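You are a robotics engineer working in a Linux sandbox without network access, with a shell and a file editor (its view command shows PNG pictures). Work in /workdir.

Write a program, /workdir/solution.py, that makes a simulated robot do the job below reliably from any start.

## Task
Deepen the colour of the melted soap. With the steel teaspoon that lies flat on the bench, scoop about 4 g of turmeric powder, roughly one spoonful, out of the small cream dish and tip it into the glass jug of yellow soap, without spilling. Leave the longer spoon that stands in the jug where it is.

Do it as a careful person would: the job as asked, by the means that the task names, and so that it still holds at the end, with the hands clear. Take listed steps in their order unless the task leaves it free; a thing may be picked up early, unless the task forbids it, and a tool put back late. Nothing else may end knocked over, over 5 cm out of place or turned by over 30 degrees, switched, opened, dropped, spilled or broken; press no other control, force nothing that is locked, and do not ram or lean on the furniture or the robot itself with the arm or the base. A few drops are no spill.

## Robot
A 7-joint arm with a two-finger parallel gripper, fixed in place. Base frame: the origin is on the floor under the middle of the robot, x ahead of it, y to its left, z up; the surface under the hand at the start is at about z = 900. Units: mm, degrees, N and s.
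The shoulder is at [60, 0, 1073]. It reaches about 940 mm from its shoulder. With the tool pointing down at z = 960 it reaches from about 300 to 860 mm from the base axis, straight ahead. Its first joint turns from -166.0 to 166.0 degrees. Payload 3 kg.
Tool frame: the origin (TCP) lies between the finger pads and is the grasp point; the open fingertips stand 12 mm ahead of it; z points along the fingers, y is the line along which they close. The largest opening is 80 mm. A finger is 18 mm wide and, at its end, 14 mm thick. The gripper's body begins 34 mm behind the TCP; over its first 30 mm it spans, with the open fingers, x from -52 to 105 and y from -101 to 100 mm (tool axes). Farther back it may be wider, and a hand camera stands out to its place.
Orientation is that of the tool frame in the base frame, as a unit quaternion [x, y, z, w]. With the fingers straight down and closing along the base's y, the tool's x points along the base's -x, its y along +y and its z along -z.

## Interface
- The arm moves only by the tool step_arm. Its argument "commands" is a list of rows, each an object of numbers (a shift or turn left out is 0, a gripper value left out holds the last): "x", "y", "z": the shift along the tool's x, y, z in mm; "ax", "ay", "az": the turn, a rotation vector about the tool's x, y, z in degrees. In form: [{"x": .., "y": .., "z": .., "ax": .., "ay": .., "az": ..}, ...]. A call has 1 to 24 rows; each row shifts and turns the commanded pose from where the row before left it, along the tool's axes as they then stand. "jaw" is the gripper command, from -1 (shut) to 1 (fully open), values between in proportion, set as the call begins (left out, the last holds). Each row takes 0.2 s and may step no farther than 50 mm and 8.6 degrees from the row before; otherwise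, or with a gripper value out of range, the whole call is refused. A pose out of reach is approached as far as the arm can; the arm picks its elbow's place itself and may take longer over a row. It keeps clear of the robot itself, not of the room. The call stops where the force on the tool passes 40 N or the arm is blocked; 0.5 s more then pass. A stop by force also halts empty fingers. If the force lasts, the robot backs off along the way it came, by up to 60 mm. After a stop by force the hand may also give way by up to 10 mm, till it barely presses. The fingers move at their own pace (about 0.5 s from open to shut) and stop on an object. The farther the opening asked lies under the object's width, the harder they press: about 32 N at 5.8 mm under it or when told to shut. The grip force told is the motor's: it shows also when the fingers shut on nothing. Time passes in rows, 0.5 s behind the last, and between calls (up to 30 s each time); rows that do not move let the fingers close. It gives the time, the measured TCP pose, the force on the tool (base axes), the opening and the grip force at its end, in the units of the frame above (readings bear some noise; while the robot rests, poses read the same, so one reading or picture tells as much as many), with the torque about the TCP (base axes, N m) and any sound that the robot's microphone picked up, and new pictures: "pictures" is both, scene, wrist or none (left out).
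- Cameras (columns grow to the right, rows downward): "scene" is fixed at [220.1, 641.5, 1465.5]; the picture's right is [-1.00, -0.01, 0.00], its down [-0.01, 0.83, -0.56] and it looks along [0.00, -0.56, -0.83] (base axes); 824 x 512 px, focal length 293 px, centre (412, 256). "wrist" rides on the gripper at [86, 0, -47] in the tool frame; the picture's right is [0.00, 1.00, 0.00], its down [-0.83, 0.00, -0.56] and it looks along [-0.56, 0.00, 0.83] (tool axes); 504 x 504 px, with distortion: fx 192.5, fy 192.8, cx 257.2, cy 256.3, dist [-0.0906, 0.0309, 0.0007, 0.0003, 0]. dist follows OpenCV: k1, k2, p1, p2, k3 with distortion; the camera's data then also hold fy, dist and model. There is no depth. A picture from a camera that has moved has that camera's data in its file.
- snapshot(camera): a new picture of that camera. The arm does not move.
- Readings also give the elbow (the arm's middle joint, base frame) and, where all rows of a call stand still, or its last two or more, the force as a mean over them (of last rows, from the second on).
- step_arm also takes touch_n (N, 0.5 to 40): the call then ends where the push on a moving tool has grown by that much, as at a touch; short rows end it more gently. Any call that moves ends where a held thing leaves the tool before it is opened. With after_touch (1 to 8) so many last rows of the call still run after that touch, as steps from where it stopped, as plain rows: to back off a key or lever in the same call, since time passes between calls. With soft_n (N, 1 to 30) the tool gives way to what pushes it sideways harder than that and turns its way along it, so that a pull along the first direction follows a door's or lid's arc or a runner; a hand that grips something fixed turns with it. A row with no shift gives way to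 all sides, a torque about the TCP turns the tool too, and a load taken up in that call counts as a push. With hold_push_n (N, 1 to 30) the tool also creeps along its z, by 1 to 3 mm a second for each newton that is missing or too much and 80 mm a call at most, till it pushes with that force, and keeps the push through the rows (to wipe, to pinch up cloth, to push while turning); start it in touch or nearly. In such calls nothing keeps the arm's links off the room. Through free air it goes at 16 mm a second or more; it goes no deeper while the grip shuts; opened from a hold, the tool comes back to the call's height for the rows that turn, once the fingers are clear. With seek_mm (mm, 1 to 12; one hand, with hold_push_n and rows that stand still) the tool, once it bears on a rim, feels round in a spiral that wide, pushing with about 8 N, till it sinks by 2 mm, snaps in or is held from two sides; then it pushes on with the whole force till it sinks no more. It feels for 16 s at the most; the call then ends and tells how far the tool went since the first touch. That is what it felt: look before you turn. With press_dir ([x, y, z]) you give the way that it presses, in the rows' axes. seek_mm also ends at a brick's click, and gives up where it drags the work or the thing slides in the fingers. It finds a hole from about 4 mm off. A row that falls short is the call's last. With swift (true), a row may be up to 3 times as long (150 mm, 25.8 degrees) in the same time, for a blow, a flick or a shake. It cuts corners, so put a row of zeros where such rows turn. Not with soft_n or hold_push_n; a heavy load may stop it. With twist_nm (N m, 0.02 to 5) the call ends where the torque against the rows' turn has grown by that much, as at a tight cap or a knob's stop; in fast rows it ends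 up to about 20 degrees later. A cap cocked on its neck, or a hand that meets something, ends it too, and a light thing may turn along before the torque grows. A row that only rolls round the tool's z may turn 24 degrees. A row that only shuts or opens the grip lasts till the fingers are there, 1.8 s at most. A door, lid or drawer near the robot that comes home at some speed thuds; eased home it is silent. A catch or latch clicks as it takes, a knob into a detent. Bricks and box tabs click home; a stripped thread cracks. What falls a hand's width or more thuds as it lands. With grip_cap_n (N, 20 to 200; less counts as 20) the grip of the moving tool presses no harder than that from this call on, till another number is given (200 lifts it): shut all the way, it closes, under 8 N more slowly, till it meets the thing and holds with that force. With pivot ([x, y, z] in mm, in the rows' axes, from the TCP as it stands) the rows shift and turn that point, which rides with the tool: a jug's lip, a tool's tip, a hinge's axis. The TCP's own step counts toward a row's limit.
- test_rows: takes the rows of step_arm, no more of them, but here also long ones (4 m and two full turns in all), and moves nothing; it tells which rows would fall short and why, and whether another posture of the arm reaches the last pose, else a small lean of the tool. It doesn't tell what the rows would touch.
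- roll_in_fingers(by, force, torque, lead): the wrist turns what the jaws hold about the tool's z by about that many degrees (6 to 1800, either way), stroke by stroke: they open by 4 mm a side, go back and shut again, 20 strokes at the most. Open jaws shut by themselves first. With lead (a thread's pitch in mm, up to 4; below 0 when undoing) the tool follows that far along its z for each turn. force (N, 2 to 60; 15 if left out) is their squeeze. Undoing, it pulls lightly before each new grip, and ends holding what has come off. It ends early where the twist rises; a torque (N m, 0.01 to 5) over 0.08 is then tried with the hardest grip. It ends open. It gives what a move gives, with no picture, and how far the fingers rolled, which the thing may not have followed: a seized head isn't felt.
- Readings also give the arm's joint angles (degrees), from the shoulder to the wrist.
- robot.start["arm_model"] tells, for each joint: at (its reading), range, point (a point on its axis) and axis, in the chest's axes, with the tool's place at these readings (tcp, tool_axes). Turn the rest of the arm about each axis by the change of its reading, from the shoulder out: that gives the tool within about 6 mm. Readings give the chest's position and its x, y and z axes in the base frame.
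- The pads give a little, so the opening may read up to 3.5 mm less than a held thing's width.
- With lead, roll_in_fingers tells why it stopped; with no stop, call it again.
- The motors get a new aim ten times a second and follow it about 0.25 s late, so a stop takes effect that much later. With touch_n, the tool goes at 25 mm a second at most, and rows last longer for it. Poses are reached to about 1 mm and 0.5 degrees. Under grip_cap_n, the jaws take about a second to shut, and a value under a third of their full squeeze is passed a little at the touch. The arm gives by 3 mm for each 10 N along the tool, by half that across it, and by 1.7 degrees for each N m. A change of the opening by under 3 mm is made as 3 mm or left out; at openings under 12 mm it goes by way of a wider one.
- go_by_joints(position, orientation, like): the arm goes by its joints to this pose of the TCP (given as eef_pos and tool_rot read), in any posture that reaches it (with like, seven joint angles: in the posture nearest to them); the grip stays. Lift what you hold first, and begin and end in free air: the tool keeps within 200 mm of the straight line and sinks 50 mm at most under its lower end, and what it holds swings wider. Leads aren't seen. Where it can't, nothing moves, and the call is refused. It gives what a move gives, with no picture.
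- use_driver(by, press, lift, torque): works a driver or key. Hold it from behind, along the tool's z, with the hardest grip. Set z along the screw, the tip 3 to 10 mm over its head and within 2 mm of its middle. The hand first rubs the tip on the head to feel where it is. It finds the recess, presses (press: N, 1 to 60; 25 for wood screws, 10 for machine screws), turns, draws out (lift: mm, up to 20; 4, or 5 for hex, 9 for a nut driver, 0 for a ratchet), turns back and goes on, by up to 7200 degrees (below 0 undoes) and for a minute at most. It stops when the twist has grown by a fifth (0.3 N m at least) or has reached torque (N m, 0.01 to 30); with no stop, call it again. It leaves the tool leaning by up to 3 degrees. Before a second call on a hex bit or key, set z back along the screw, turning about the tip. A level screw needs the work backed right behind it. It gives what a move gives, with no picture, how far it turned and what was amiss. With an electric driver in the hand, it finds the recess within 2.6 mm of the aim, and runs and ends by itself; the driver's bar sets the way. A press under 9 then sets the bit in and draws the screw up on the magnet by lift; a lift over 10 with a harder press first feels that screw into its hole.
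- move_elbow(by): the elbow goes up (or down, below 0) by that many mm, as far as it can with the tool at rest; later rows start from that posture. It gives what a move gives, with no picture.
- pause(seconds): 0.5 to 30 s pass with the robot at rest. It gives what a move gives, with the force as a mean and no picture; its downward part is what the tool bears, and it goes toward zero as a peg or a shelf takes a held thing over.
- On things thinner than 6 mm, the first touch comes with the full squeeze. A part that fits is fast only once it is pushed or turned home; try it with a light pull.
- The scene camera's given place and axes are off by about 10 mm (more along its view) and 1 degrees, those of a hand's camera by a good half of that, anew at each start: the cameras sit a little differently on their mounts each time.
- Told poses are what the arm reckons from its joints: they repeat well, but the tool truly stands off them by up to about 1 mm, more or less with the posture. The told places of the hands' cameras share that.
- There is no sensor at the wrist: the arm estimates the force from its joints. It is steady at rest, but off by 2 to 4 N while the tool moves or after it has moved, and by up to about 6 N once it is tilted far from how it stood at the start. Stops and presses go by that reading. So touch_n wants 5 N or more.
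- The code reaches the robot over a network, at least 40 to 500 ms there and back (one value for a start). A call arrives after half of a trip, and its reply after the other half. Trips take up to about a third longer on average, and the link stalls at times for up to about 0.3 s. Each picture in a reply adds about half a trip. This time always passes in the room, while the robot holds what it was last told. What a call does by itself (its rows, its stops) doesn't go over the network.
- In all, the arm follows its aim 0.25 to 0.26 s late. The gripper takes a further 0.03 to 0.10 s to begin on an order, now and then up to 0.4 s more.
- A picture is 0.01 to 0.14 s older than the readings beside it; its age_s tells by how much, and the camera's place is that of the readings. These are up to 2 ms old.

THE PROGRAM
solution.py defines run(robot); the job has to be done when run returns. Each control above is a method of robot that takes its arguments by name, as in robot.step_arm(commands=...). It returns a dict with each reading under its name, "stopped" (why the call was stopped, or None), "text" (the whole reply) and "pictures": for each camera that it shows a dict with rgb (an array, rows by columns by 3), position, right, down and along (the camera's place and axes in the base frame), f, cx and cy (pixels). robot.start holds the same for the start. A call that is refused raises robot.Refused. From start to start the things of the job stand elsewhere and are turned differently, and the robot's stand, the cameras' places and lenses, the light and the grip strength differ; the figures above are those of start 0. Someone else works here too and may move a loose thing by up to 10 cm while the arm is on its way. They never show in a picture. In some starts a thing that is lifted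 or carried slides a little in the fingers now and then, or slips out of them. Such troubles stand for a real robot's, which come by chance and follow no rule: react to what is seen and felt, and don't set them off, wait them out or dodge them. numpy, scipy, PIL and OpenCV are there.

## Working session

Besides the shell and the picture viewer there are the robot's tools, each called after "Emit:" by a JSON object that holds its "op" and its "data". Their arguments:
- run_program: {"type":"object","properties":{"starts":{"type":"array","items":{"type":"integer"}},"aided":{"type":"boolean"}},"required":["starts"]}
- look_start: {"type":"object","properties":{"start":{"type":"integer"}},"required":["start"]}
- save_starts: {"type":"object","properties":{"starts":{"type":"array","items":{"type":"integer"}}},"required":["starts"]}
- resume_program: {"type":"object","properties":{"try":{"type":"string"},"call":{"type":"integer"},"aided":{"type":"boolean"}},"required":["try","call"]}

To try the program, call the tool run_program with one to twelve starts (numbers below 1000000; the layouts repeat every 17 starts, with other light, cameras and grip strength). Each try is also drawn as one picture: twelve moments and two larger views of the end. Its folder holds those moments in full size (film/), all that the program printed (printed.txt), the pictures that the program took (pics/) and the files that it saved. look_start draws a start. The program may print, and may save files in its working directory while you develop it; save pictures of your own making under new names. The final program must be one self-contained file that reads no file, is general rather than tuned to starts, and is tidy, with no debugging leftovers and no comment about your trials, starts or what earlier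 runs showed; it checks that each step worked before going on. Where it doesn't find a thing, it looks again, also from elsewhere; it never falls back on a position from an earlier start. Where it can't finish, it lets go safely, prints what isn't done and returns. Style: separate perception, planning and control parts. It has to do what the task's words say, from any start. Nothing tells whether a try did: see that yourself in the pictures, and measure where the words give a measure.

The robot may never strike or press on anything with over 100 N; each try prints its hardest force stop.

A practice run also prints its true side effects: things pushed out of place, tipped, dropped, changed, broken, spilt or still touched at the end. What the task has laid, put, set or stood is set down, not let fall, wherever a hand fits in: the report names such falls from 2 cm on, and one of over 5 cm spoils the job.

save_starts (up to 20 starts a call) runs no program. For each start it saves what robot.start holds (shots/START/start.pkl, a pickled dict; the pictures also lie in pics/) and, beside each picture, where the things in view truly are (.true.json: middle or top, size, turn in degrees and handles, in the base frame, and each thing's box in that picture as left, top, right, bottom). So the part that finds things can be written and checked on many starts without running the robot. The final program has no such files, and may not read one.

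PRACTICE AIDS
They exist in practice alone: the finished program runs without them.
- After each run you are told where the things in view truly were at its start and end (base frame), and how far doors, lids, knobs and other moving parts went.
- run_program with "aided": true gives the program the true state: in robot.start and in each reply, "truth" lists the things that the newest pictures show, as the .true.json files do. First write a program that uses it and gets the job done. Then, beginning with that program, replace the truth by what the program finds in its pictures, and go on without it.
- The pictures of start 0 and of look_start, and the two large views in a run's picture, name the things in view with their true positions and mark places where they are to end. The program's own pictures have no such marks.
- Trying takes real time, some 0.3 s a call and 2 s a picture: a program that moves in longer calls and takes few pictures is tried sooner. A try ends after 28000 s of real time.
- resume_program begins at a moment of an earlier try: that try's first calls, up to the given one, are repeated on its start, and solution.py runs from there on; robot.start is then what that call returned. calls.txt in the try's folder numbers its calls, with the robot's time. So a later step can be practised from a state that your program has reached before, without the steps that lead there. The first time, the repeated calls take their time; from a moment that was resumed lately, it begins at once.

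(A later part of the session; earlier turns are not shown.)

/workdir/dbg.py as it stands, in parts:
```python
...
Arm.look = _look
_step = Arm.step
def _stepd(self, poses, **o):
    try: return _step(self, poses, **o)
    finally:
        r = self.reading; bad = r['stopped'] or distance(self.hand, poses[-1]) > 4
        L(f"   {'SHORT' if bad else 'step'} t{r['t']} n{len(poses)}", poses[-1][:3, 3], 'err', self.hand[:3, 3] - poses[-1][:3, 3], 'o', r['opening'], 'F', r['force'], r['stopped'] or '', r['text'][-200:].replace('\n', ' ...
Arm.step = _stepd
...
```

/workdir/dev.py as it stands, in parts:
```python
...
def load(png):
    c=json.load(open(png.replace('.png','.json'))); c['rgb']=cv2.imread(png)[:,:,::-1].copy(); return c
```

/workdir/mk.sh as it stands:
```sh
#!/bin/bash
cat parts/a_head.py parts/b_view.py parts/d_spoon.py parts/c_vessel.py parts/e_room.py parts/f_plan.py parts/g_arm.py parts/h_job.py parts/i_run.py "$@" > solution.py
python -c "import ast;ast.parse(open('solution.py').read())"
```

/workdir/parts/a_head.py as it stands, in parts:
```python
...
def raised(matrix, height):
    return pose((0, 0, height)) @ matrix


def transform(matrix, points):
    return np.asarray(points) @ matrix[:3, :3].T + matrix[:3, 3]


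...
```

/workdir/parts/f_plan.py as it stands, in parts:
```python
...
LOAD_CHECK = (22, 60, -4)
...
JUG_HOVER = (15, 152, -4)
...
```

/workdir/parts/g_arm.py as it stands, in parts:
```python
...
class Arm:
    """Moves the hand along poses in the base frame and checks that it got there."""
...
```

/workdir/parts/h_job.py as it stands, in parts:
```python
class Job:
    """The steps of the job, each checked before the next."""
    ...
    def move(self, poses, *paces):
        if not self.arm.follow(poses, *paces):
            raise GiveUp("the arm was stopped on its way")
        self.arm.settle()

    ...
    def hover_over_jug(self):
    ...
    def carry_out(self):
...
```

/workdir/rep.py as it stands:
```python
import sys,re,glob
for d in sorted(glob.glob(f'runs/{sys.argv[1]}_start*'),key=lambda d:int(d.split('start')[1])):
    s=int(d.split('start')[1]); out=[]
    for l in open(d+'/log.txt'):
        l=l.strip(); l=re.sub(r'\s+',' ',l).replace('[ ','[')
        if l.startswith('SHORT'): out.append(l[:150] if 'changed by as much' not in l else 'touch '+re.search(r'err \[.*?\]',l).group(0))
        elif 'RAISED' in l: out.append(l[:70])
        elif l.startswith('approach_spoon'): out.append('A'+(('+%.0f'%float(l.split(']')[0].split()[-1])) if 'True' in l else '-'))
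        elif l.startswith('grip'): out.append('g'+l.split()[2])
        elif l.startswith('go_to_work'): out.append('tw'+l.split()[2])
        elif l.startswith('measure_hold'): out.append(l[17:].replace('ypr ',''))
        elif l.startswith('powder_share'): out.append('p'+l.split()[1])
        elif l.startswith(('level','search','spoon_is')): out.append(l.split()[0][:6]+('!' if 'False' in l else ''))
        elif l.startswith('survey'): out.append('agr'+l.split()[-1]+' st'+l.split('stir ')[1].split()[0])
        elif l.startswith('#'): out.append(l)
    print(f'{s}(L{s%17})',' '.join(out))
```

Emit:
{"op": "run_program", "data": {"starts": [34,36,37,38,39,40,41,42], "aided": true}}

```text
start 34: the program ran to its end; ended at 81 s after 46 calls; force stops 0; side effects: none; picture: runs/014_start34/film.png
truly, at the start (base frame, mm): teaspoon middle [92.0, 574.0, 907.0], turned -75.0 degrees; small dish middle [373.0, 630.0, 916.0], turned 153.0 degrees; glass measuring jug middle [558.0, 390.0, 954.0], turned 151.0 degrees; kitchen scale tare button middle [208.0, 604.0, 919.0], slid to -0.0 (shut 0.0, open 2.0); stirring spoon middle [567.0, 425.0, 965.0], turned -147.0 degrees; kitchen scale middle [230.0, 704.0, 909.0], turned -45.0 degrees
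truly, at the end (base frame, mm): teaspoon middle [92.0, 574.0, 907.0], turned -75.0 degrees; small dish middle [373.0, 630.0, 916.0], turned 153.0 degrees; glass measuring jug middle [558.0, 390.0, 954.0], turned 151.0 degrees; kitchen scale tare button middle [208.0, 604.0, 919.0], slid to -0.0 (shut 0.0, open 2.0); kitchen scale middle [230.0, 704.0, 909.0], turned -45.0 degrees; microwave start button middle [86.0, 864.0, 946.0], slid to -0.0 (shut 0.0, open 2.0); cube of soap base middle [342.0, 849.0, 916.0], turned -39.0 degrees; cube of soap base middle [319.0, 873.0, 916.0], turned -47.0 degrees; cube of soap base middle [365.0, 828.0, 916.0], turned -45.0 degrees; cube of soap base middle [298.0, 895.0, 916.0], turned -37.0 degrees; cube of soap base middle [365.0, 873.0, 916.0], turned -42.0 degrees; soap base tub middle [354.0, 884.0, 925.0], turned -45.0 degrees; cube of soap base middle [388.0, 850.0, 916.0], turned -51.0 degrees; cube of soap base middle [343.0, 896.0, 916.0], turned -38.0 degrees; cube of soap base middle [320.0, 918.0, 916.0], turned -37.0 degrees
truly, parts that move: kitchen scale tare button slides from 0 (shut) to 2 (open) mm: -0 at the start, -0 to -0 on the way, -0 at the end; spray button slides from 0 (shut) to 6 (open) mm: -0 at the start, -0 to -0 on the way, -0 at the end; microwave start button slides from 0 (shut) to 2 (open) mm: -0 at the start, -0 to -0 on the way, -0 at the end; microwave time dial turns from 0 (shut) to 330 (open) degrees: 0 at the start, 0 to 0 on the way, 0 at the end; microwave stop button slides from 0 (shut) to 2 (open) mm: -0 at the start, -0 to -0 on the way, -0 at the end

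start 36: the program ran to its end; ended at 101 s after 71 calls; force stops 0; side effects: none; picture: runs/014_start36/film.png
truly, at the start (base frame, mm): teaspoon middle [76.0, 714.0, 907.0], turned 83.0 degrees; small dish middle [335.0, 670.0, 916.0], turned 138.0 degrees; glass measuring jug middle [593.0, 496.0, 954.0], turned 151.0 degrees
truly, at the end (base frame, mm): teaspoon middle [97.0, 622.0, 907.0], turned 81.0 degrees; small dish middle [335.0, 670.0, 916.0], turned 138.0 degrees; glass measuring jug middle [593.0, 496.0, 954.0], turned 151.0 degrees; kitchen scale tare button middle [243.0, 710.0, 919.0], slid to -0.0 (shut 0.0, open 2.0); kitchen scale middle [265.0, 810.0, 909.0], turned -45.0 degrees
truly, parts that move: kitchen scale tare button slides from 0 (shut) to 2 (open) mm: -0 at the start, -0 to -0 on the way, -0 at the end

start 37: the program ran to its end; ended at 94 s after 52 calls; force stops 0; side effects: none; picture: runs/014_start37/film.png
truly, at the start (base frame, mm): teaspoon middle [111.0, 477.0, 907.0], turned -65.0 degrees; small dish middle [196.0, 313.0, 916.0], turned 77.0 degrees; glass measuring jug middle [487.0, 461.0, 954.0], turned 152.0 degrees; kitchen scale tare button middle [137.0, 675.0, 919.0], slid to -0.0 (shut 0.0, open 2.0); stirring spoon middle [496.0, 496.0, 965.0], turned -147.0 degrees; kitchen scale middle [159.0, 774.0, 909.0], turned -45.0 degrees; lemongrass oil bottle middle [574.0, 521.0, 939.0], turned -35.0 degrees
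truly, at the end (base frame, mm): teaspoon middle [111.0, 477.0, 907.0], turned -65.0 degrees; small dish middle [196.0, 313.0, 916.0], turned 77.0 degrees; glass measuring jug middle [487.0, 461.0, 954.0], turned 152.0 degrees; kitchen scale tare button middle [137.0, 675.0, 919.0], slid to -0.0 (shut 0.0, open 2.0); kitchen scale middle [159.0, 774.0, 909.0], turned -45.0 degrees; stirring spoon middle [496.0, 496.0, 965.0], turned -147.0 degrees
truly, parts that move: kitchen scale tare button slides from 0 (shut) to 2 (open) mm: -0 at the start, -0 to -0 on the way, -0 at the end; spray button slides from 0 (shut) to 6 (open) mm: -0 at the start, -0 to -0 on the way, -0 at the end; microwave time dial turns from 0 (shut) to 330 (open) degrees: 0 at the start, 0 to 0 on the way, 0 at the end

start 38: the program ran to its end; ended at 99 s after 64 calls; force stops 0; side effects: none; picture: runs/014_start38/film.png
truly, at the start (base frame, mm): teaspoon middle [179.0, 568.0, 907.0], turned 100.0 degrees; small dish middle [282.0, 467.0, 916.0], turned -149.0 degrees; glass measuring jug middle [558.0, 461.0, 954.0], turned 151.0 degrees; kitchen scale tare button middle [208.0, 675.0, 919.0], slid to -0.0 (shut 0.0, open 2.0); kitchen scale middle [230.0, 774.0, 909.0], turned -45.0 degrees
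truly, at the end (base frame, mm): teaspoon middle [118.0, 639.0, 907.0], turned 93.0 degrees; small dish middle [282.0, 467.0, 916.0], turned -149.0 degrees; glass measuring jug middle [558.0, 461.0, 954.0], turned 151.0 degrees; kitchen scale tare button middle [208.0, 675.0, 919.0], slid to -0.0 (shut 0.0, open 2.0); kitchen scale middle [230.0, 774.0, 909.0], turned -45.0 degrees; microwave time dial middle [64.0, 943.0, 1046.0], turned to 0.0 degrees (shut 0.0, open 330.0); microwave start button middle [86.0, 934.0, 946.0], slid to -0.0 (shut 0.0, open 2.0); microwave stop button middle [55.0, 965.0, 946.0], slid to -0.0 (shut 0.0, open 2.0); cube of soap base middle [365.0, 899.0, 916.0], turned -45.0 degrees; cube of soap base middle [342.0, 920.0, 916.0], turned -39.0 degrees; cube of soap base middle [319.0, 944.0, 916.0], turned -47.0 degrees; cube of soap base middle [298.0, 965.0, 916.0], turned -37.0 degrees
truly, parts that move: kitchen scale tare button slides from 0 (shut) to 2 (open) mm: -0 at the start, -0 to -0 on the way, -0 at the end; spray button slides from 0 (shut) to 6 (open) mm: -0 at the start, -0 to -0 on the way, -0 at the end; microwave time dial turns from 0 (shut) to 330 (open) degrees: 0 at the start, 0 to 0 on the way, 0 at the end; microwave start button slides from 0 (shut) to 2 (open) mm: -0 at the start, -0 to -0 on the way, -0 at the end; microwave stop button slides from 0 (shut) to 2 (open) mm: -0 at the start, -0 to -0 on the way, -0 at the end

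start 39: the program ran to its end; ended at 71 s after 45 calls; force stops 0; side effects: none; picture: runs/014_start39/film.png
truly, at the start (base frame, mm): teaspoon middle [124.0, 517.0, 907.0], turned -132.0 degrees; small dish middle [365.0, 711.0, 916.0], turned -154.0 degrees; glass measuring jug middle [558.0, 532.0, 954.0], turned 152.0 degrees; kitchen scale tare button middle [208.0, 745.0, 919.0], slid to -0.0 (shut 0.0, open 2.0); kitchen scale middle [229.0, 845.0, 909.0], turned -45.0 degrees
truly, at the end (base frame, mm): teaspoon middle [124.0, 517.0, 907.0], turned -132.0 degrees; small dish middle [365.0, 711.0, 916.0], turned -154.0 degrees; glass measuring jug middle [558.0, 532.0, 954.0], turned 152.0 degrees; kitchen scale tare button middle [208.0, 745.0, 919.0], slid to -0.0 (shut 0.0, open 2.0); kitchen scale middle [229.0, 845.0, 909.0], turned -45.0 degrees
truly, parts that move: kitchen scale tare button slides from 0 (shut) to 2 (open) mm: -0 at the start, -0 to -0 on the way, -0 at the end

start 40: the program ran to its end; ended at 90 s after 45 calls; force stops 0; side effects: none; picture: runs/014_start40/film.png
truly, at the start (base frame, mm): teaspoon middle [8.0, 571.0, 907.0], turned 110.0 degrees; small dish middle [305.0, 337.0, 916.0], turned -38.0 degrees; glass measuring jug middle [558.0, 461.0, 954.0], turned 151.0 degrees; stirring spoon middle [567.0, 495.0, 965.0], turned -147.0 degrees
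truly, at the end (base frame, mm): teaspoon middle [8.0, 571.0, 907.0], turned 110.0 degrees; small dish middle [305.0, 337.0, 916.0], turned -38.0 degrees; glass measuring jug middle [558.0, 461.0, 954.0], turned 151.0 degrees; kitchen scale tare button middle [208.0, 675.0, 919.0], slid to -0.0 (shut 0.0, open 2.0); kitchen scale middle [230.0, 774.0, 909.0], turned -45.0 degrees; microwave time dial middle [64.0, 943.0, 1046.0], turned to 0.0 degrees (shut 0.0, open 330.0); microwave start button middle [86.0, 934.0, 946.0], slid to -0.0 (shut 0.0, open 2.0)
truly, parts that move: spray button slides from 0 (shut) to 6 (open) mm: -0 at the start, -0 to -0 on the way, -0 at the end; kitchen scale tare button slides from 0 (shut) to 2 (open) mm: -0 at the start, -0 to -0 on the way, -0 at the end; microwave time dial turns from 0 (shut) to 330 (open) degrees: 0 at the start, 0 to 0 on the way, 0 at the end; microwave start button slides from 0 (shut) to 2 (open) mm: -0 at the start, -0 to -0 on the way, -0 at the end; microwave stop button slides from 0 (shut) to 2 (open) mm: -0 at the start, -0 to -0 on the way, -0 at the end

start 41: the program ran to its end; ended at 108 s after 69 calls; force stops 0; side effects: none; picture: runs/014_start41/film.png
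truly, at the start (base frame, mm): teaspoon middle [-11.0, 514.0, 907.0], turned 103.0 degrees; small dish middle [241.0, 360.0, 916.0], turned -134.0 degrees; glass measuring jug middle [523.0, 426.0, 954.0], turned 151.0 degrees; stirring spoon middle [531.0, 460.0, 965.0], turned -147.0 degrees; lemongrass oil bottle middle [609.0, 485.0, 939.0], turned -35.0 degrees
truly, at the end (base frame, mm): teaspoon middle [-11.0, 515.0, 907.0], turned 103.0 degrees; small dish middle [241.0, 360.0, 916.0], turned -134.0 degrees; glass measuring jug middle [523.0, 426.0, 954.0], turned 151.0 degrees; kitchen scale tare button middle [173.0, 639.0, 919.0], slid to -0.0 (shut 0.0, open 2.0); kitchen scale middle [194.0, 739.0, 909.0], turned -45.0 degrees
truly, parts that move: spray button slides from 0 (shut) to 6 (open) mm: -0 at the start, -0 to -0 on the way, -0 at the end; kitchen scale tare button slides from 0 (shut) to 2 (open) mm: -0 at the start, -0 to -0 on the way, -0 at the end; microwave start button slides from 0 (shut) to 2 (open) mm: -0 at the start, -0 to -0 on the way, -0 at the end

start 42: the program ran to its end; ended at 87 s after 46 calls; force stops 0; side effects: none; picture: runs/014_start42/film.png
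truly, at the start (base frame, mm): teaspoon middle [338.0, 352.0, 907.0], turned -150.0 degrees; small dish middle [599.0, 216.0, 916.0], turned 22.0 degrees; glass measuring jug middle [671.0, -69.0, 954.0], turned 106.0 degrees; kitchen scale tare button middle [574.0, 330.0, 919.0], slid to -0.0 (shut 0.0, open 2.0); stirring spoon middle [701.0, -51.0, 965.0], turned 168.0 degrees
truly, at the end (base frame, mm): teaspoon middle [338.0, 352.0, 907.0], turned -149.0 degrees; small dish middle [599.0, 216.0, 916.0], turned 22.0 degrees; glass measuring jug middle [671.0, -69.0, 954.0], turned 106.0 degrees; kitchen scale tare button middle [574.0, 330.0, 919.0], slid to -0.0 (shut 0.0, open 2.0); kitchen scale middle [660.0, 385.0, 909.0], turned -90.0 degrees; microwave time dial middle [663.0, 621.0, 1046.0], turned to 0.0 degrees (shut 0.0, open 330.0); microwave start button middle [672.0, 599.0, 946.0], slid to -0.0 (shut 0.0, open 2.0)
truly, parts that move: kitchen scale tare button slides from 0 (shut) to 2 (open) mm: -0 at the start, -0 to -0 on the way, -0 at the end; microwave time dial turns from 0 (shut) to 330 (open) degrees: 0 at the start, 0 to 0 on the way, 0 at the end; microwave start button slides from 0 (shut) to 2 (open) mm: -0 at the start, -0 to -0 on the way, -0 at the end; microwave stop button slides from 0 (shut) to 2 (open) mm: -0 at the start, -0 to -0 on the way, -0 at the end; spray button slides from 0 (shut) to 6 (open) mm: -0 at the start, -0 to -0 on the way, -0 at the end
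```

```bash
cd /workdir && ls runs | tail -10 && python rep.py 014
```

```text
013_start26
013_start28
014_start34
014_start36
014_start37
014_start38
014_start39
014_start40
014_start41
014_start42
34(L0) agr0.94 st42 A+-2 g6.5 tw80 [-1.7 -0.5 -9.7] [0.3 5.9 1.3] q0.98 p0.98 tw270 p0.00 [-8.2 -1.6 -16. ] [0.2 10.1 -0.4] q0.99 search spoon_
36(L2) agr0.93 st45 A- A- A+-14 touch err [-0.3 0.9 3.3] level_ A+-3 g6.4 tw90 [0.3 0.7 -6.4] [-0. 3.9 -0.7] q0.98 p0.94 tw90 p0.01 [-7.5 1.7 -16.5] [0.6 10.3 3.3] q0.94 search spoon_
37(L3) agr0.96 st45 A+-3 g6.5 tw270 [-2.3 -0.9 -6.6] [-0.1 4. 0.5] q0.97 p0.87 tw260 p0.04 p0.05 p0.04 [-15.1 -1.2 -17.7] [0.1 11.4 4.4] q0.96 search spoon_
38(L4) agr0.97 st42 search A- A+17 touch err [-0. 0.8 3.5] level_ A+-4 g6.4 tw270 [-0.7 1.2 0.2] [0.2 -0.1 -0.4] q0.96 p0.98 tw270 p0.00 [-0.6 -1. 0.6] [-0. -0.4 -1.4] q0.97 search spoon_
39(L5) agr0.97 st45 A+-2 g6.6 tw280 [0.6 -0.1 -15.4] [0. 9.4 1.7] q0.94 p0.90 tw270 p0.00 [-8.6 1.2 -24.9] [0.6 15.9 4.3] q0.93 search spoon_
40(L6) agr0.89 st45 A+-4 g6.5 tw270 [1.7 0.3 -0.6] [-0.2 0.4 -2.8] q0.97 p0.88 tw270 p0.00 [0. -2. 1.] [-0.6 -0.6 -2.5] q0.93 search spoon_
41(L7) agr0.97 st45 A+-3 g6.5 SHORT t30.5 n19 [172.1 395.2 979.9] err [-155.9 89.2 -9.1] o 0.0 F [0.1, 0.9, -0.8] stopped in row 4: the held thing left the tool; the commanded pose go_to_work RAISED Dropped() scoop RAISED Dropped() search spoon_ A+16 level_ A+1 g6.5 tw270 [1.9 0.4 0.4] [0.6 -0.2 2.2] q0.98 p0.77 tw270 p0.00 [-3.5 -1.3 -3.4] [-0.1 2. -0.3] q0.96 search spoon_
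42(L8) agr0.92 st357 A+-0 g6.4 tw370 [-2.3 -0.2 0.1] [-0.3 -0.1 -2.9] q0.97 p0.90 tw230 p0.00 [-0.3 0.1 2.7] [-0.3 -2.8 -0.6] q0.81 search spoon_
```

```bash
cd /workdir && cat > shots.py <<'E'
import sys,glob,pickle,cv2,numpy as np
out,tags=sys.argv[1],sys.argv[2].split(',')
cols=[]
for d in sys.argv[3:]:
    col=[]
    for t in tags:
        f=sorted(glob.glob(f'{d}/snap*_{t}.pkl'))
        im=pickle.load(open(f[-1],'rb'))[1]['pictures']['wrist']['rgb'][70:310,160:360,::-1].copy() if f else np.zeros((240,200,3),np.uint8)
        cv2.putText(im,d.split('start')[-1]+' '+t,(2,12),0,.4,(0,0,255),1); col.append(im)
    cols.append(np.vstack(col))
cv2.imwrite(out,np.hstack(cols))
E
python shots.py v/a.png hoveroverdish,scoop,hoveroverjug,pour runs/014_start*; grep -v '^  look' runs/014_start39/log.txt | sed -n '14,28p' | cut -c1-130
```

```text
pick_up None
   step t33.2 n22 [289.8 730.  979.9] err [ 0.5  0.8 -0.2] o 6.4 F [-1.5, -1.4, 0.7]  
go_to_work twist 280 of [270, 280, 290, 260, 300, 310]
measure_hold tip [  0.6  -0.1 -15.4] ypr [0.  9.4 1.7] q0.94
sight [366.3 711.2]
   step t35.9 n8 [ 298.9  727.4 1019.4] err [ 0.1 -0.5 -0.9] o 6.4 F [-2.6, -0.1, -2.0]  
   step t41.4 n24 [297.  727.8 942.9] err [0.2 0.2 0.4] o 6.4 F [-0.6, -1.4, 1.7]  
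   step t42.8 n4 [294.1 728.5 957.9] err [-0.1  0.2 -0.4] o 6.4 F [-0.3, -0.7, 0.5]  
powder_share 0.90
scoop None
   step t45.1 n7 [ 294.   728.6 1049.7] err [0.4 0.2 0.4] o 6.4 F [-1.0, 0.0, -1.2]  
   step t48.1 n11 [ 462.2  576.  1049.9] err [0.6 0.5 0.2] o 6.4 F [-2.1, -1.3, -0.1]  
go_to_work twist 270 of [270, 90, 260, 280, 100, 80]
sight [541.9 541.8]
   step t53.3 n21 [ 512.7  532.  1116.2] err [-0.2 -0.1  0.2] o 6.2 F [-4.2, 0.7, -4.6]  
```

View /workdir/v/a.png

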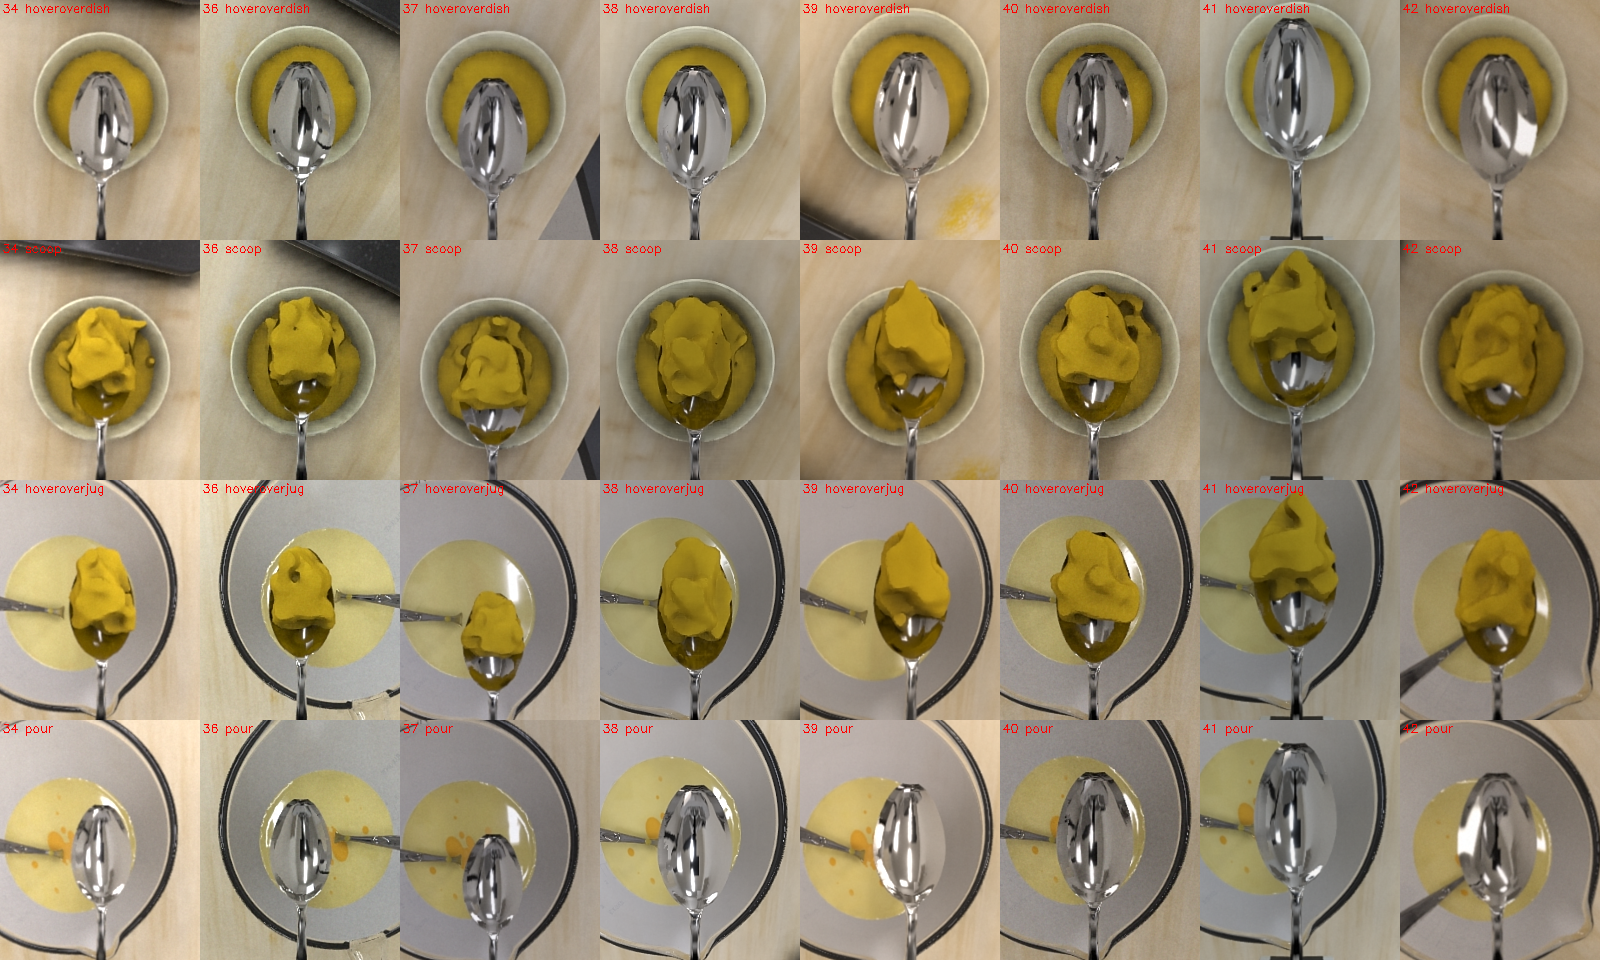

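```bash
cd /workdir && python - <<'E'
s=open('dbg.py').read()
s=s.replace("""r['stopped'] or '', r['text']""","""_inhand(self), r['stopped'] or '', r['text']""")
s=s.replace("_step = Arm.step","""def _inhand(self):
    t = [t for t in self.reading.get('truth', []) if t['name'] == 'teaspoon']
    return f"in {transform(inv(self.hand), t[0]['centre'])}" if t and self.holding else ''
_step = Arm.step""")
open('dbg.py','w').write(s)
E
cat > e3.py <<'E'

def _pour(self):
    self.move([raised(self.arm.aim, JUG_HOVER[1] - LOAD_CHECK[1])], 20)
    self.hover_over_jug()
    raise SystemError
Job.pour = _pour
Job.FULL_SHARE = 0
def run(robot):
    try: Job(robot).carry_out()
    except SystemError: pass
E
./mk.sh dbg.py e3.py
```

```text
(no output)
```

Emit:
{"op": "run_program", "data": {"starts": [34,37,39,41,43,44,46,47,48,49], "aided": true}}

```text
start 34: the program ran to its end; ended at 57 s after 34 calls; force stops 0; side effects: spilled 5 ml or g; teaspoon is still touched; something was spilt; picture: runs/015_start34/film.png
truly, at the start (base frame, mm): teaspoon middle [92.0, 574.0, 907.0], turned -75.0 degrees; small dish middle [373.0, 630.0, 916.0], turned 153.0 degrees; glass measuring jug middle [558.0, 390.0, 954.0], turned 151.0 degrees; kitchen scale tare button middle [208.0, 604.0, 919.0], slid to -0.0 (shut 0.0, open 2.0); stirring spoon middle [567.0, 425.0, 965.0], turned -147.0 degrees; kitchen scale middle [230.0, 704.0, 909.0], turned -45.0 degrees
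truly, at the end (base frame, mm): teaspoon middle [484.0, 426.0, 1044.0], turned -50.0 degrees; small dish middle [373.0, 630.0, 916.0], turned 153.0 degrees; glass measuring jug middle [558.0, 390.0, 954.0], turned 151.0 degrees; stirring spoon middle [567.0, 425.0, 965.0], turned -147.0 degrees; lemongrass oil bottle middle [645.0, 450.0, 939.0], turned -35.0 degrees; black bottle cap middle [710.0, 431.0, 908.0], turned -45.0 degrees; wooden spatula middle [675.0, 576.0, 906.0], turned -43.0 degrees; kitchen scale tare button middle [208.0, 604.0, 919.0], slid to -0.0 (shut 0.0, open 2.0); melting jug middle [516.0, 771.0, 972.0], turned -15.0 degrees; lavender oil bottle middle [718.0, 675.0, 939.0], turned -55.0 degrees; sweet orange oil bottle middle [800.0, 593.0, 939.0], turned -39.0 degrees; kitchen scale middle [230.0, 704.0, 909.0], turned -45.0 degrees; soap mould middle [693.0, 163.0, 914.0], turned -45.0 degrees; soap mould middle [764.0, 233.0, 914.0], turned -45.0 degrees; honey jar middle [665.0, 757.0, 948.0], turned -35.0 degrees; alcohol spray bottle middle [841.0, 382.0, 961.0], turned -45.0 degrees
truly, parts that move: kitchen scale tare button slides from 0 (shut) to 2 (open) mm: -0 at the start, -0 to -0 on the way, -0 at the end; spray button slides from 0 (shut) to 6 (open) mm: -0 at the start, -0 to -0 on the way, -0 at the end; microwave start button slides from 0 (shut) to 2 (open) mm: -0 at the start, -0 to -0 on the way, -0 at the end; microwave time dial turns from 0 (shut) to 330 (open) degrees: 0 at the start, 0 to 0 on the way, 0 at the end; microwave stop button slides from 0 (shut) to 2 (open) mm: -0 at the start, -0 to -0 on the way, -0 at the end

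start 37: the program ran to its end; ended at 115 s after 80 calls; force stops 0; side effects: spilled 5 ml or g; teaspoon is still touched; something was spilt; picture: runs/015_start37/film.png
truly, at the start (base frame, mm): teaspoon middle [111.0, 477.0, 907.0], turned -65.0 degrees; small dish middle [196.0, 313.0, 916.0], turned 77.0 degrees; glass measuring jug middle [487.0, 461.0, 954.0], turned 152.0 degrees; kitchen scale tare button middle [137.0, 675.0, 919.0], slid to -0.0 (shut 0.0, open 2.0); stirring spoon middle [496.0, 496.0, 965.0], turned -147.0 degrees; kitchen scale middle [159.0, 774.0, 909.0], turned -45.0 degrees; lemongrass oil bottle middle [574.0, 521.0, 939.0], turned -35.0 degrees
truly, at the end (base frame, mm): teaspoon middle [417.0, 494.0, 1044.0], turned -50.0 degrees; small dish middle [196.0, 313.0, 916.0], turned 77.0 degrees; glass measuring jug middle [487.0, 461.0, 954.0], turned 152.0 degrees; stirring spoon middle [496.0, 496.0, 965.0], turned -147.0 degrees; lemongrass oil bottle middle [574.0, 521.0, 939.0], turned -35.0 degrees; black bottle cap middle [640.0, 502.0, 908.0], turned -45.0 degrees; wooden spatula middle [604.0, 647.0, 906.0], turned -43.0 degrees; melting jug middle [445.0, 842.0, 972.0], turned -15.0 degrees; black bottle cap middle [647.0, 746.0, 974.0], turned -55.0 degrees; lavender oil bottle middle [647.0, 746.0, 939.0], turned -55.0 degrees; black bottle cap middle [696.0, 714.0, 974.0], turned -47.0 degrees; black bottle cap middle [729.0, 664.0, 974.0], turned -39.0 degrees; lid middle [594.0, 828.0, 992.0], turned -35.0 degrees; spray button middle [771.0, 453.0, 1035.0], slid to -0.0 (shut 0.0, open 6.0); tea tree oil bottle middle [696.0, 714.0, 939.0], turned -47.0 degrees; sweet orange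 oil bottle middle [729.0, 664.0, 939.0], turned -39.0 degrees
truly, parts that move: kitchen scale tare button slides from 0 (shut) to 2 (open) mm: -0 at the start, -0 to -0 on the way, -0 at the end; spray button slides from 0 (shut) to 6 (open) mm: -0 at the start, -0 to -0 on the way, -0 at the end; microwave time dial turns from 0 (shut) to 330 (open) degrees: 0 at the start, 0 to 0 on the way, 0 at the end

start 39: the program ran to its end; ended at 55 s after 40 calls; force stops 0; side effects: spilled 5 ml or g; teaspoon is still touched; something was spilt; picture: runs/015_start39/film.png
truly, at the start (base frame, mm): teaspoon middle [124.0, 517.0, 907.0], turned -132.0 degrees; small dish middle [365.0, 711.0, 916.0], turned -154.0 degrees; glass measuring jug middle [558.0, 532.0, 954.0], turned 152.0 degrees; kitchen scale tare button middle [208.0, 745.0, 919.0], slid to -0.0 (shut 0.0, open 2.0); kitchen scale middle [229.0, 845.0, 909.0], turned -45.0 degrees
truly, at the end (base frame, mm): teaspoon middle [479.0, 561.0, 1041.0], turned -41.0 degrees; small dish middle [365.0, 712.0, 916.0], turned -154.0 degrees; glass measuring jug middle [558.0, 532.0, 954.0], turned 152.0 degrees; stirring spoon middle [567.0, 566.0, 965.0], turned -147.0 degrees; lemongrass oil bottle middle [644.0, 592.0, 939.0], turned -35.0 degrees; black bottle cap middle [710.0, 573.0, 908.0], turned -45.0 degrees; wooden spatula middle [675.0, 718.0, 906.0], turned -43.0 degrees; kitchen scale tare button middle [208.0, 745.0, 919.0], slid to -0.0 (shut 0.0, open 2.0); melting jug middle [516.0, 912.0, 972.0], turned -15.0 degrees; black bottle cap middle [717.0, 817.0, 974.0], turned -55.0 degrees; lavender oil bottle middle [717.0, 817.0, 939.0], turned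 -55.0 degrees; black bottle cap middle [767.0, 784.0, 974.0], turned -47.0 degrees; kitchen scale middle [229.0, 845.0, 909.0], turned -45.0 degrees; black bottle cap middle [799.0, 735.0, 974.0], turned -39.0 degrees; lid middle [664.0, 898.0, 992.0], turned -35.0 degrees; soap mould middle [693.0, 304.0, 914.0], turned -45.0 degrees
truly, parts that move: kitchen scale tare button slides from 0 (shut) to 2 (open) mm: -0 at the start, -0 to -0 on the way, -0 at the end; microwave start button slides from 0 (shut) to 2 (open) mm: -0 at the start, -0 to -0 on the way, -0 at the end; microwave time dial turns from 0 (shut) to 330 (open) degrees: 0 at the start, 0 to 0 on the way, 0 at the end; microwave stop button slides from 0 (shut) to 2 (open) mm: -0 at the start, -0 to -0 on the way, -0 at the end

start 41: the program ran to its end; ended at 80 s after 56 calls; force stops 0; side effects: spilled 6 ml or g; teaspoon is still touched; something was spilt; picture: runs/015_start41/film.png
truly, at the start (base frame, mm): teaspoon middle [-11.0, 514.0, 907.0], turned 103.0 degrees; small dish middle [241.0, 360.0, 916.0], turned -134.0 degrees; glass measuring jug middle [523.0, 426.0, 954.0], turned 151.0 degrees; stirring spoon middle [531.0, 460.0, 965.0], turned -147.0 degrees; lemongrass oil bottle middle [609.0, 485.0, 939.0], turned -35.0 degrees
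truly, at the end (base frame, mm): teaspoon middle [449.0, 455.0, 1043.0], turned -46.0 degrees; small dish middle [241.0, 360.0, 916.0], turned -134.0 degrees; glass measuring jug middle [523.0, 426.0, 954.0], turned 151.0 degrees; stirring spoon middle [531.0, 460.0, 965.0], turned -147.0 degrees; lemongrass oil bottle middle [609.0, 485.0, 939.0], turned -35.0 degrees; black bottle cap middle [675.0, 466.0, 908.0], turned -45.0 degrees; wooden spatula middle [640.0, 612.0, 906.0], turned -43.0 degrees; kitchen scale tare button middle [173.0, 639.0, 919.0], slid to -0.0 (shut 0.0, open 2.0); melting jug middle [481.0, 806.0, 972.0], turned -15.0 degrees; black bottle cap middle [682.0, 711.0, 974.0], turned -55.0 degrees; lavender oil bottle middle [682.0, 711.0, 939.0], turned -55.0 degrees; black bottle cap middle [732.0, 678.0, 974.0], turned -47.0 degrees; black bottle cap middle [764.0, 629.0, 974.0], turned -39.0 degrees; spray button middle [806.0, 417.0, 1035.0], slid to -0.0 (shut 0.0, open 6.0); lid middle [629.0, 792.0, 992.0], turned -35.0 degrees; soap mould middle [658.0, 198.0, 914.0], turned -45.0 degrees
truly, parts that move: spray button slides from 0 (shut) to 6 (open) mm: -0 at the start, -0 to -0 on the way, -0 at the end; kitchen scale tare button slides from 0 (shut) to 2 (open) mm: -0 at the start, -0 to -0 on the way, -0 at the end; microwave start button slides from 0 (shut) to 2 (open) mm: -0 at the start, -0 to -0 on the way, -0 at the end

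start 43: the program crashed; ended at 81 s after 56 calls; force stops 0; side effects: none; picture: runs/015_start43/film.png
truly, at the start (base frame, mm): teaspoon middle [57.0, 576.0, 907.0], turned -132.0 degrees; small dish middle [406.0, 329.0, 916.0], turned -85.0 degrees; glass measuring jug middle [558.0, 461.0, 954.0], turned 152.0 degrees; kitchen scale tare button middle [208.0, 675.0, 919.0], slid to -0.0 (shut 0.0, open 2.0); stirring spoon middle [567.0, 496.0, 965.0], turned -147.0 degrees
truly, at the end (base frame, mm): teaspoon middle [171.0, 522.0, 907.0], turned -92.0 degrees; small dish middle [406.0, 329.0, 916.0], turned -85.0 degrees; glass measuring jug middle [558.0, 461.0, 954.0], turned 152.0 degrees
truly, parts that move: kitchen scale tare button slides from 0 (shut) to 2 (open) mm: -0 at the start, -0 to -0 on the way, -0 at the end; spray button slides from 0 (shut) to 6 (open) mm: -0 at the start, -0 to -0 on the way, -0 at the end; microwave time dial turns from 0 (shut) to 330 (open) degrees: 0 at the start, 0 to 0 on the way, 0 at the end; microwave start button slides from 0 (shut) to 2 (open) mm: -0 at the start, -0 to -0 on the way, -0 at the end; microwave stop button slides from 0 (shut) to 2 (open) mm: -0 at the start, -0 to -0 on the way, -0 at the end
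Traceback (most recent call last):
  File "solution.py", line 1218, in run
    try: Job(robot).carry_out()
         ~~~~~~~~~~~~~~~~~~~~^^
  File "solution.py", line 1131, in carry_out
    if self.spoon_is_home() and self.poured:
       ~~~~~~~~~~~~~~~~~~^^
  File "solution.py", line 1196, in _g
    try: r = f(*a, **k)
             ~^^^^^^^^^
  File "solution.py", line 1106, in spoon_is_home
    self.lying = self.search("teaspoon", find_spoon)
                 ~~~~~~~~~~~^^^^^^^^^^^^^^^^^^^^^^^^
  File "solution.py", line 1196, in _g
    try: r = f(*a, **k)
             ~^^^^^^^^^
  File "solution.py", line 931, in search
    raise GiveUp(f"I could not find the {name} again")
<run_path>.GiveUp: I could not find the teaspoon again

start 44: the program ran to its end; ended at 43 s after 32 calls; force stops 0; side effects: spilled 4 ml or g; teaspoon is still touched; something was spilt; picture: runs/015_start44/film.png
truly, at the start (base frame, mm): teaspoon middle [-10.0, 581.0, 907.0], turned -40.0 degrees; small dish middle [234.0, 535.0, 916.0], turned -156.0 degrees; glass measuring jug middle [487.0, 461.0, 954.0], turned 151.0 degrees; stirring spoon middle [496.0, 495.0, 965.0], turned -147.0 degrees
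truly, at the end (base frame, mm): teaspoon middle [415.0, 497.0, 1043.0], turned -51.0 degrees; small dish middle [234.0, 535.0, 916.0], turned -156.0 degrees; glass measuring jug middle [487.0, 461.0, 954.0], turned 151.0 degrees; stirring spoon middle [496.0, 495.0, 965.0], turned -147.0 degrees; lemongrass oil bottle middle [574.0, 521.0, 939.0], turned -35.0 degrees; black bottle cap middle [640.0, 502.0, 908.0], turned -45.0 degrees; wooden spatula middle [605.0, 647.0, 906.0], turned -43.0 degrees; kitchen scale tare button middle [137.0, 675.0, 919.0], slid to -0.0 (shut 0.0, open 2.0); melting jug middle [445.0, 841.0, 972.0], turned -15.0 degrees; black bottle cap middle [647.0, 746.0, 974.0], turned -55.0 degrees; lavender oil bottle middle [647.0, 746.0, 939.0], turned -55.0 degrees; black bottle cap middle [696.0, 713.0, 974.0], turned -47.0 degrees; black bottle cap middle [729.0, 664.0, 974.0], turned -39.0 degrees; spray button middle [771.0, 453.0, 1035.0], slid to -0.0 (shut 0.0, open 6.0); tea tree oil bottle middle [696.0, 713.0, 939.0], turned -47.0 degrees; sweet orange oil bottle middle [729.0, 664.0, 939.0], turned -39.0 degrees
truly, parts that move: spray button slides from 0 (shut) to 6 (open) mm: -0 at the start, -0 to -0 on the way, -0 at the end; kitchen scale tare button slides from 0 (shut) to 2 (open) mm: -0 at the start, -0 to -0 on the way, -0 at the end; microwave time dial turns from 0 (shut) to 330 (open) degrees: 0 at the start, 0 to 0 on the way, 0 at the end; microwave start button slides from 0 (shut) to 2 (open) mm: -0 at the start, -0 to -0 on the way, -0 at the end; microwave stop button slides from 0 (shut) to 2 (open) mm: -0 at the start, -0 to -0 on the way, -0 at the end

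start 46: the program ran to its end; ended at 45 s after 32 calls; force stops 0; side effects: spilled 3 ml or g; teaspoon is still touched; something was spilt; picture: runs/015_start46/film.png
truly, at the start (base frame, mm): teaspoon middle [234.0, 264.0, 907.0], turned -24.0 degrees; small dish middle [251.0, 402.0, 916.0], turned -90.0 degrees; glass measuring jug middle [558.0, 390.0, 954.0], turned 151.0 degrees; kitchen scale tare button middle [208.0, 604.0, 919.0], slid to -0.0 (shut 0.0, open 2.0); kitchen scale middle [230.0, 704.0, 909.0], turned -45.0 degrees
truly, at the end (base frame, mm): teaspoon middle [486.0, 424.0, 1044.0], turned -50.0 degrees; small dish middle [251.0, 402.0, 916.0], turned -90.0 degrees; glass measuring jug middle [558.0, 390.0, 954.0], turned 151.0 degrees; stirring spoon middle [567.0, 425.0, 965.0], turned -147.0 degrees; lemongrass oil bottle middle [645.0, 450.0, 939.0], turned -35.0 degrees; black bottle cap middle [710.0, 431.0, 908.0], turned -45.0 degrees; wooden spatula middle [675.0, 576.0, 906.0], turned -43.0 degrees; kitchen scale tare button middle [208.0, 604.0, 919.0], slid to -0.0 (shut 0.0, open 2.0); melting jug middle [516.0, 771.0, 972.0], turned -15.0 degrees; black bottle cap middle [718.0, 675.0, 974.0], turned -55.0 degrees; lavender oil bottle middle [718.0, 675.0, 939.0], turned -55.0 degrees; black bottle cap middle [767.0, 643.0, 974.0], turned -47.0 degrees; black bottle cap middle [800.0, 593.0, 974.0], turned -39.0 degrees; lid middle [665.0, 757.0, 992.0], turned -35.0 degrees; spray button middle [841.0, 382.0, 1035.0], slid to -0.0 (shut 0.0, open 6.0); tea tree oil bottle middle [767.0, 643.0, 939.0], turned -47.0 degrees
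truly, parts that move: kitchen scale tare button slides from 0 (shut) to 2 (open) mm: -0 at the start, -0 to -0 on the way, -0 at the end; spray button slides from 0 (shut) to 6 (open) mm: -0 at the start, -0 to -0 on the way, -0 at the end; microwave time dial turns from 0 (shut) to 330 (open) degrees: 0 at the start, 0 to 0 on the way, 0 at the end; microwave start button slides from 0 (shut) to 2 (open) mm: -0 at the start, -0 to -0 on the way, -0 at the end; microwave stop button slides from 0 (shut) to 2 (open) mm: -0 at the start, -0 to -0 on the way, -0 at the end

start 47: the program crashed; ended at 35 s after 39 calls; force stops 0; side effects: teaspoon is still touched; picture: runs/015_start47/film.png
truly, at the start (base frame, mm): teaspoon middle [62.0, 508.0, 907.0], turned 117.0 degrees; small dish middle [484.0, 592.0, 916.0], turned 62.0 degrees; glass measuring jug middle [593.0, 426.0, 954.0], turned 151.0 degrees
truly, at the end (base frame, mm): teaspoon middle [62.0, 507.0, 942.0], turned 116.0 degrees; small dish middle [484.0, 592.0, 916.0], turned 62.0 degrees; glass measuring jug middle [593.0, 426.0, 954.0], turned 151.0 degrees; kitchen scale tare button middle [243.0, 639.0, 919.0], slid to -0.0 (shut 0.0, open 2.0); kitchen scale middle [265.0, 739.0, 909.0], turned -45.0 degrees
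truly, parts that move: spray button slides from 0 (shut) to 6 (open) mm: -0 at the start, -0 to -0 on the way, -0 at the end; kitchen scale tare button slides from 0 (shut) to 2 (open) mm: -0 at the start, -0 to -0 on the way, -0 at the end; microwave start button slides from 0 (shut) to 2 (open) mm: -0 at the start, -0 to -0 on the way, -0 at the end; microwave time dial turns from 0 (shut) to 330 (open) degrees: 0 at the start, 0 to 0 on the way, 0 at the end
Traceback (most recent call last):
  File "solution.py", line 1218, in run
    try: Job(robot).carry_out()
         ~~~~~~~~~~~~~~~~~~~~^^
  File "solution.py", line 1126, in carry_out
    self.use_spoon()
    ~~~~~~~~~~~~~~^^
  File "solution.py", line 1116, in use_spoon
    self.scoop()
    ~~~~~~~~~~^^
  File "solution.py", line 1196, in _g
    try: r = f(*a, **k)
             ~^^^^^^^^^
  File "solution.py", line 1048, in scoop
    work = self.hover_over_dish()
  File "solution.py", line 1033, in hover_over_dish
    work = self.go_to_work(scoop_options(self.scene, self.hold, self.furrows), DISH_HOVER,
  File "solution.py", line 1196, in _g
    try: r = f(*a, **k)
             ~^^^^^^^^^
  File "solution.py", line 1012, in go_to_work
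    raise GiveUp("the arm cannot work there")
<run_path>.GiveUp: the arm cannot work there

start 48: the program ran to its end; ended at 45 s after 34 calls; force stops 0; side effects: spilled 4 ml or g; teaspoon is still touched; something was spilt; picture: runs/015_start48/film.png
truly, at the start (base frame, mm): teaspoon middle [52.0, 692.0, 907.0], turned -78.0 degrees; small dish middle [329.0, 709.0, 916.0], turned 79.0 degrees; glass measuring jug middle [558.0, 532.0, 954.0], turned 151.0 degrees; soap mould middle [693.0, 304.0, 914.0], turned -45.0 degrees; soap mould middle [781.0, 216.0, 914.0], turned -45.0 degrees; stirring spoon middle [567.0, 566.0, 965.0], turned -147.0 degrees
truly, at the end (base frame, mm): teaspoon middle [561.0, 487.0, 1042.0], turned 139.0 degrees; small dish middle [329.0, 709.0, 916.0], turned 79.0 degrees; glass measuring jug middle [558.0, 532.0, 954.0], turned 151.0 degrees; stirring spoon middle [567.0, 566.0, 965.0], turned -147.0 degrees; lemongrass oil bottle middle [645.0, 591.0, 939.0], turned -35.0 degrees; black bottle cap middle [710.0, 572.0, 908.0], turned -45.0 degrees; soap mould middle [693.0, 304.0, 914.0], turned -45.0 degrees; soap mould middle [764.0, 375.0, 914.0], turned -45.0 degrees; spray button middle [841.0, 523.0, 1035.0], slid to -0.0 (shut 0.0, open 6.0); alcohol spray bottle middle [841.0, 523.0, 961.0], turned -45.0 degrees; wooden spatula middle [675.0, 718.0, 906.0], turned -43.0 degrees; black bottle cap middle [800.0, 735.0, 974.0], turned -39.0 degrees; soap mould middle [781.0, 216.0, 914.0], turned -45.0 degrees; sweet orange oil bottle middle [800.0, 735.0, 939.0], turned -39.0 degrees; black bottle cap middle [849.0, 702.0, 974.0], turned -31.0 degrees; black bottle cap middle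 [767.0, 784.0, 974.0], turned -47.0 degrees
truly, parts that move: kitchen scale tare button slides from 0 (shut) to 2 (open) mm: -0 at the start, -0 to -0 on the way, -0 at the end; microwave time dial turns from 0 (shut) to 330 (open) degrees: 0 at the start, 0 to 0 on the way, 0 at the end; microwave start button slides from 0 (shut) to 2 (open) mm: -0 at the start, -0 to -0 on the way, -0 at the end; microwave stop button slides from 0 (shut) to 2 (open) mm: -0 at the start, -0 to -0 on the way, -0 at the end; spray button slides from 0 (shut) to 6 (open) mm: -0 at the start, -0 to -0 on the way, -0 at the end

start 49: the program crashed; ended at 49 s after 31 calls; force stops 0; side effects: none; picture: runs/015_start49/film.png
truly, at the start (base frame, mm): teaspoon middle [275.0, 482.0, 907.0], turned 34.0 degrees; small dish middle [384.0, 315.0, 916.0], turned -23.0 degrees; glass measuring jug middle [523.0, 426.0, 954.0], turned 151.0 degrees; stirring spoon middle [531.0, 460.0, 965.0], turned -147.0 degrees
truly, at the end (base frame, mm): teaspoon middle [275.0, 482.0, 907.0], turned 34.0 degrees; small dish middle [384.0, 315.0, 916.0], turned -23.0 degrees; glass measuring jug middle [523.0, 426.0, 954.0], turned 151.0 degrees
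truly, parts that move: spray button slides from 0 (shut) to 6 (open) mm: -0 at the start, -0 to -0 on the way, -0 at the end; kitchen scale tare button slides from 0 (shut) to 2 (open) mm: -0 at the start, -0 to -0 on the way, -0 at the end; microwave time dial turns from 0 (shut) to 330 (open) degrees: 0 at the start, 0 to 0 on the way, 0 at the end; microwave start button slides from 0 (shut) to 2 (open) mm: -0 at the start, -0 to -0 on the way, -0 at the end
Traceback (most recent call last):
  File "solution.py", line 1218, in run
    try: Job(robot).carry_out()
         ~~~~~~~~~~~~~~~~~~~~^^
  File "solution.py", line 1123, in carry_out
    self.survey()
    ~~~~~~~~~~~^^
  File "solution.py", line 1196, in _g
    try: r = f(*a, **k)
             ~^^^^^^^^^
  File "solution.py", line 916, in survey
    raise GiveUp("I could not find the " + " or the ".join(missing))
<run_path>.GiveUp: I could not find the teaspoon
```

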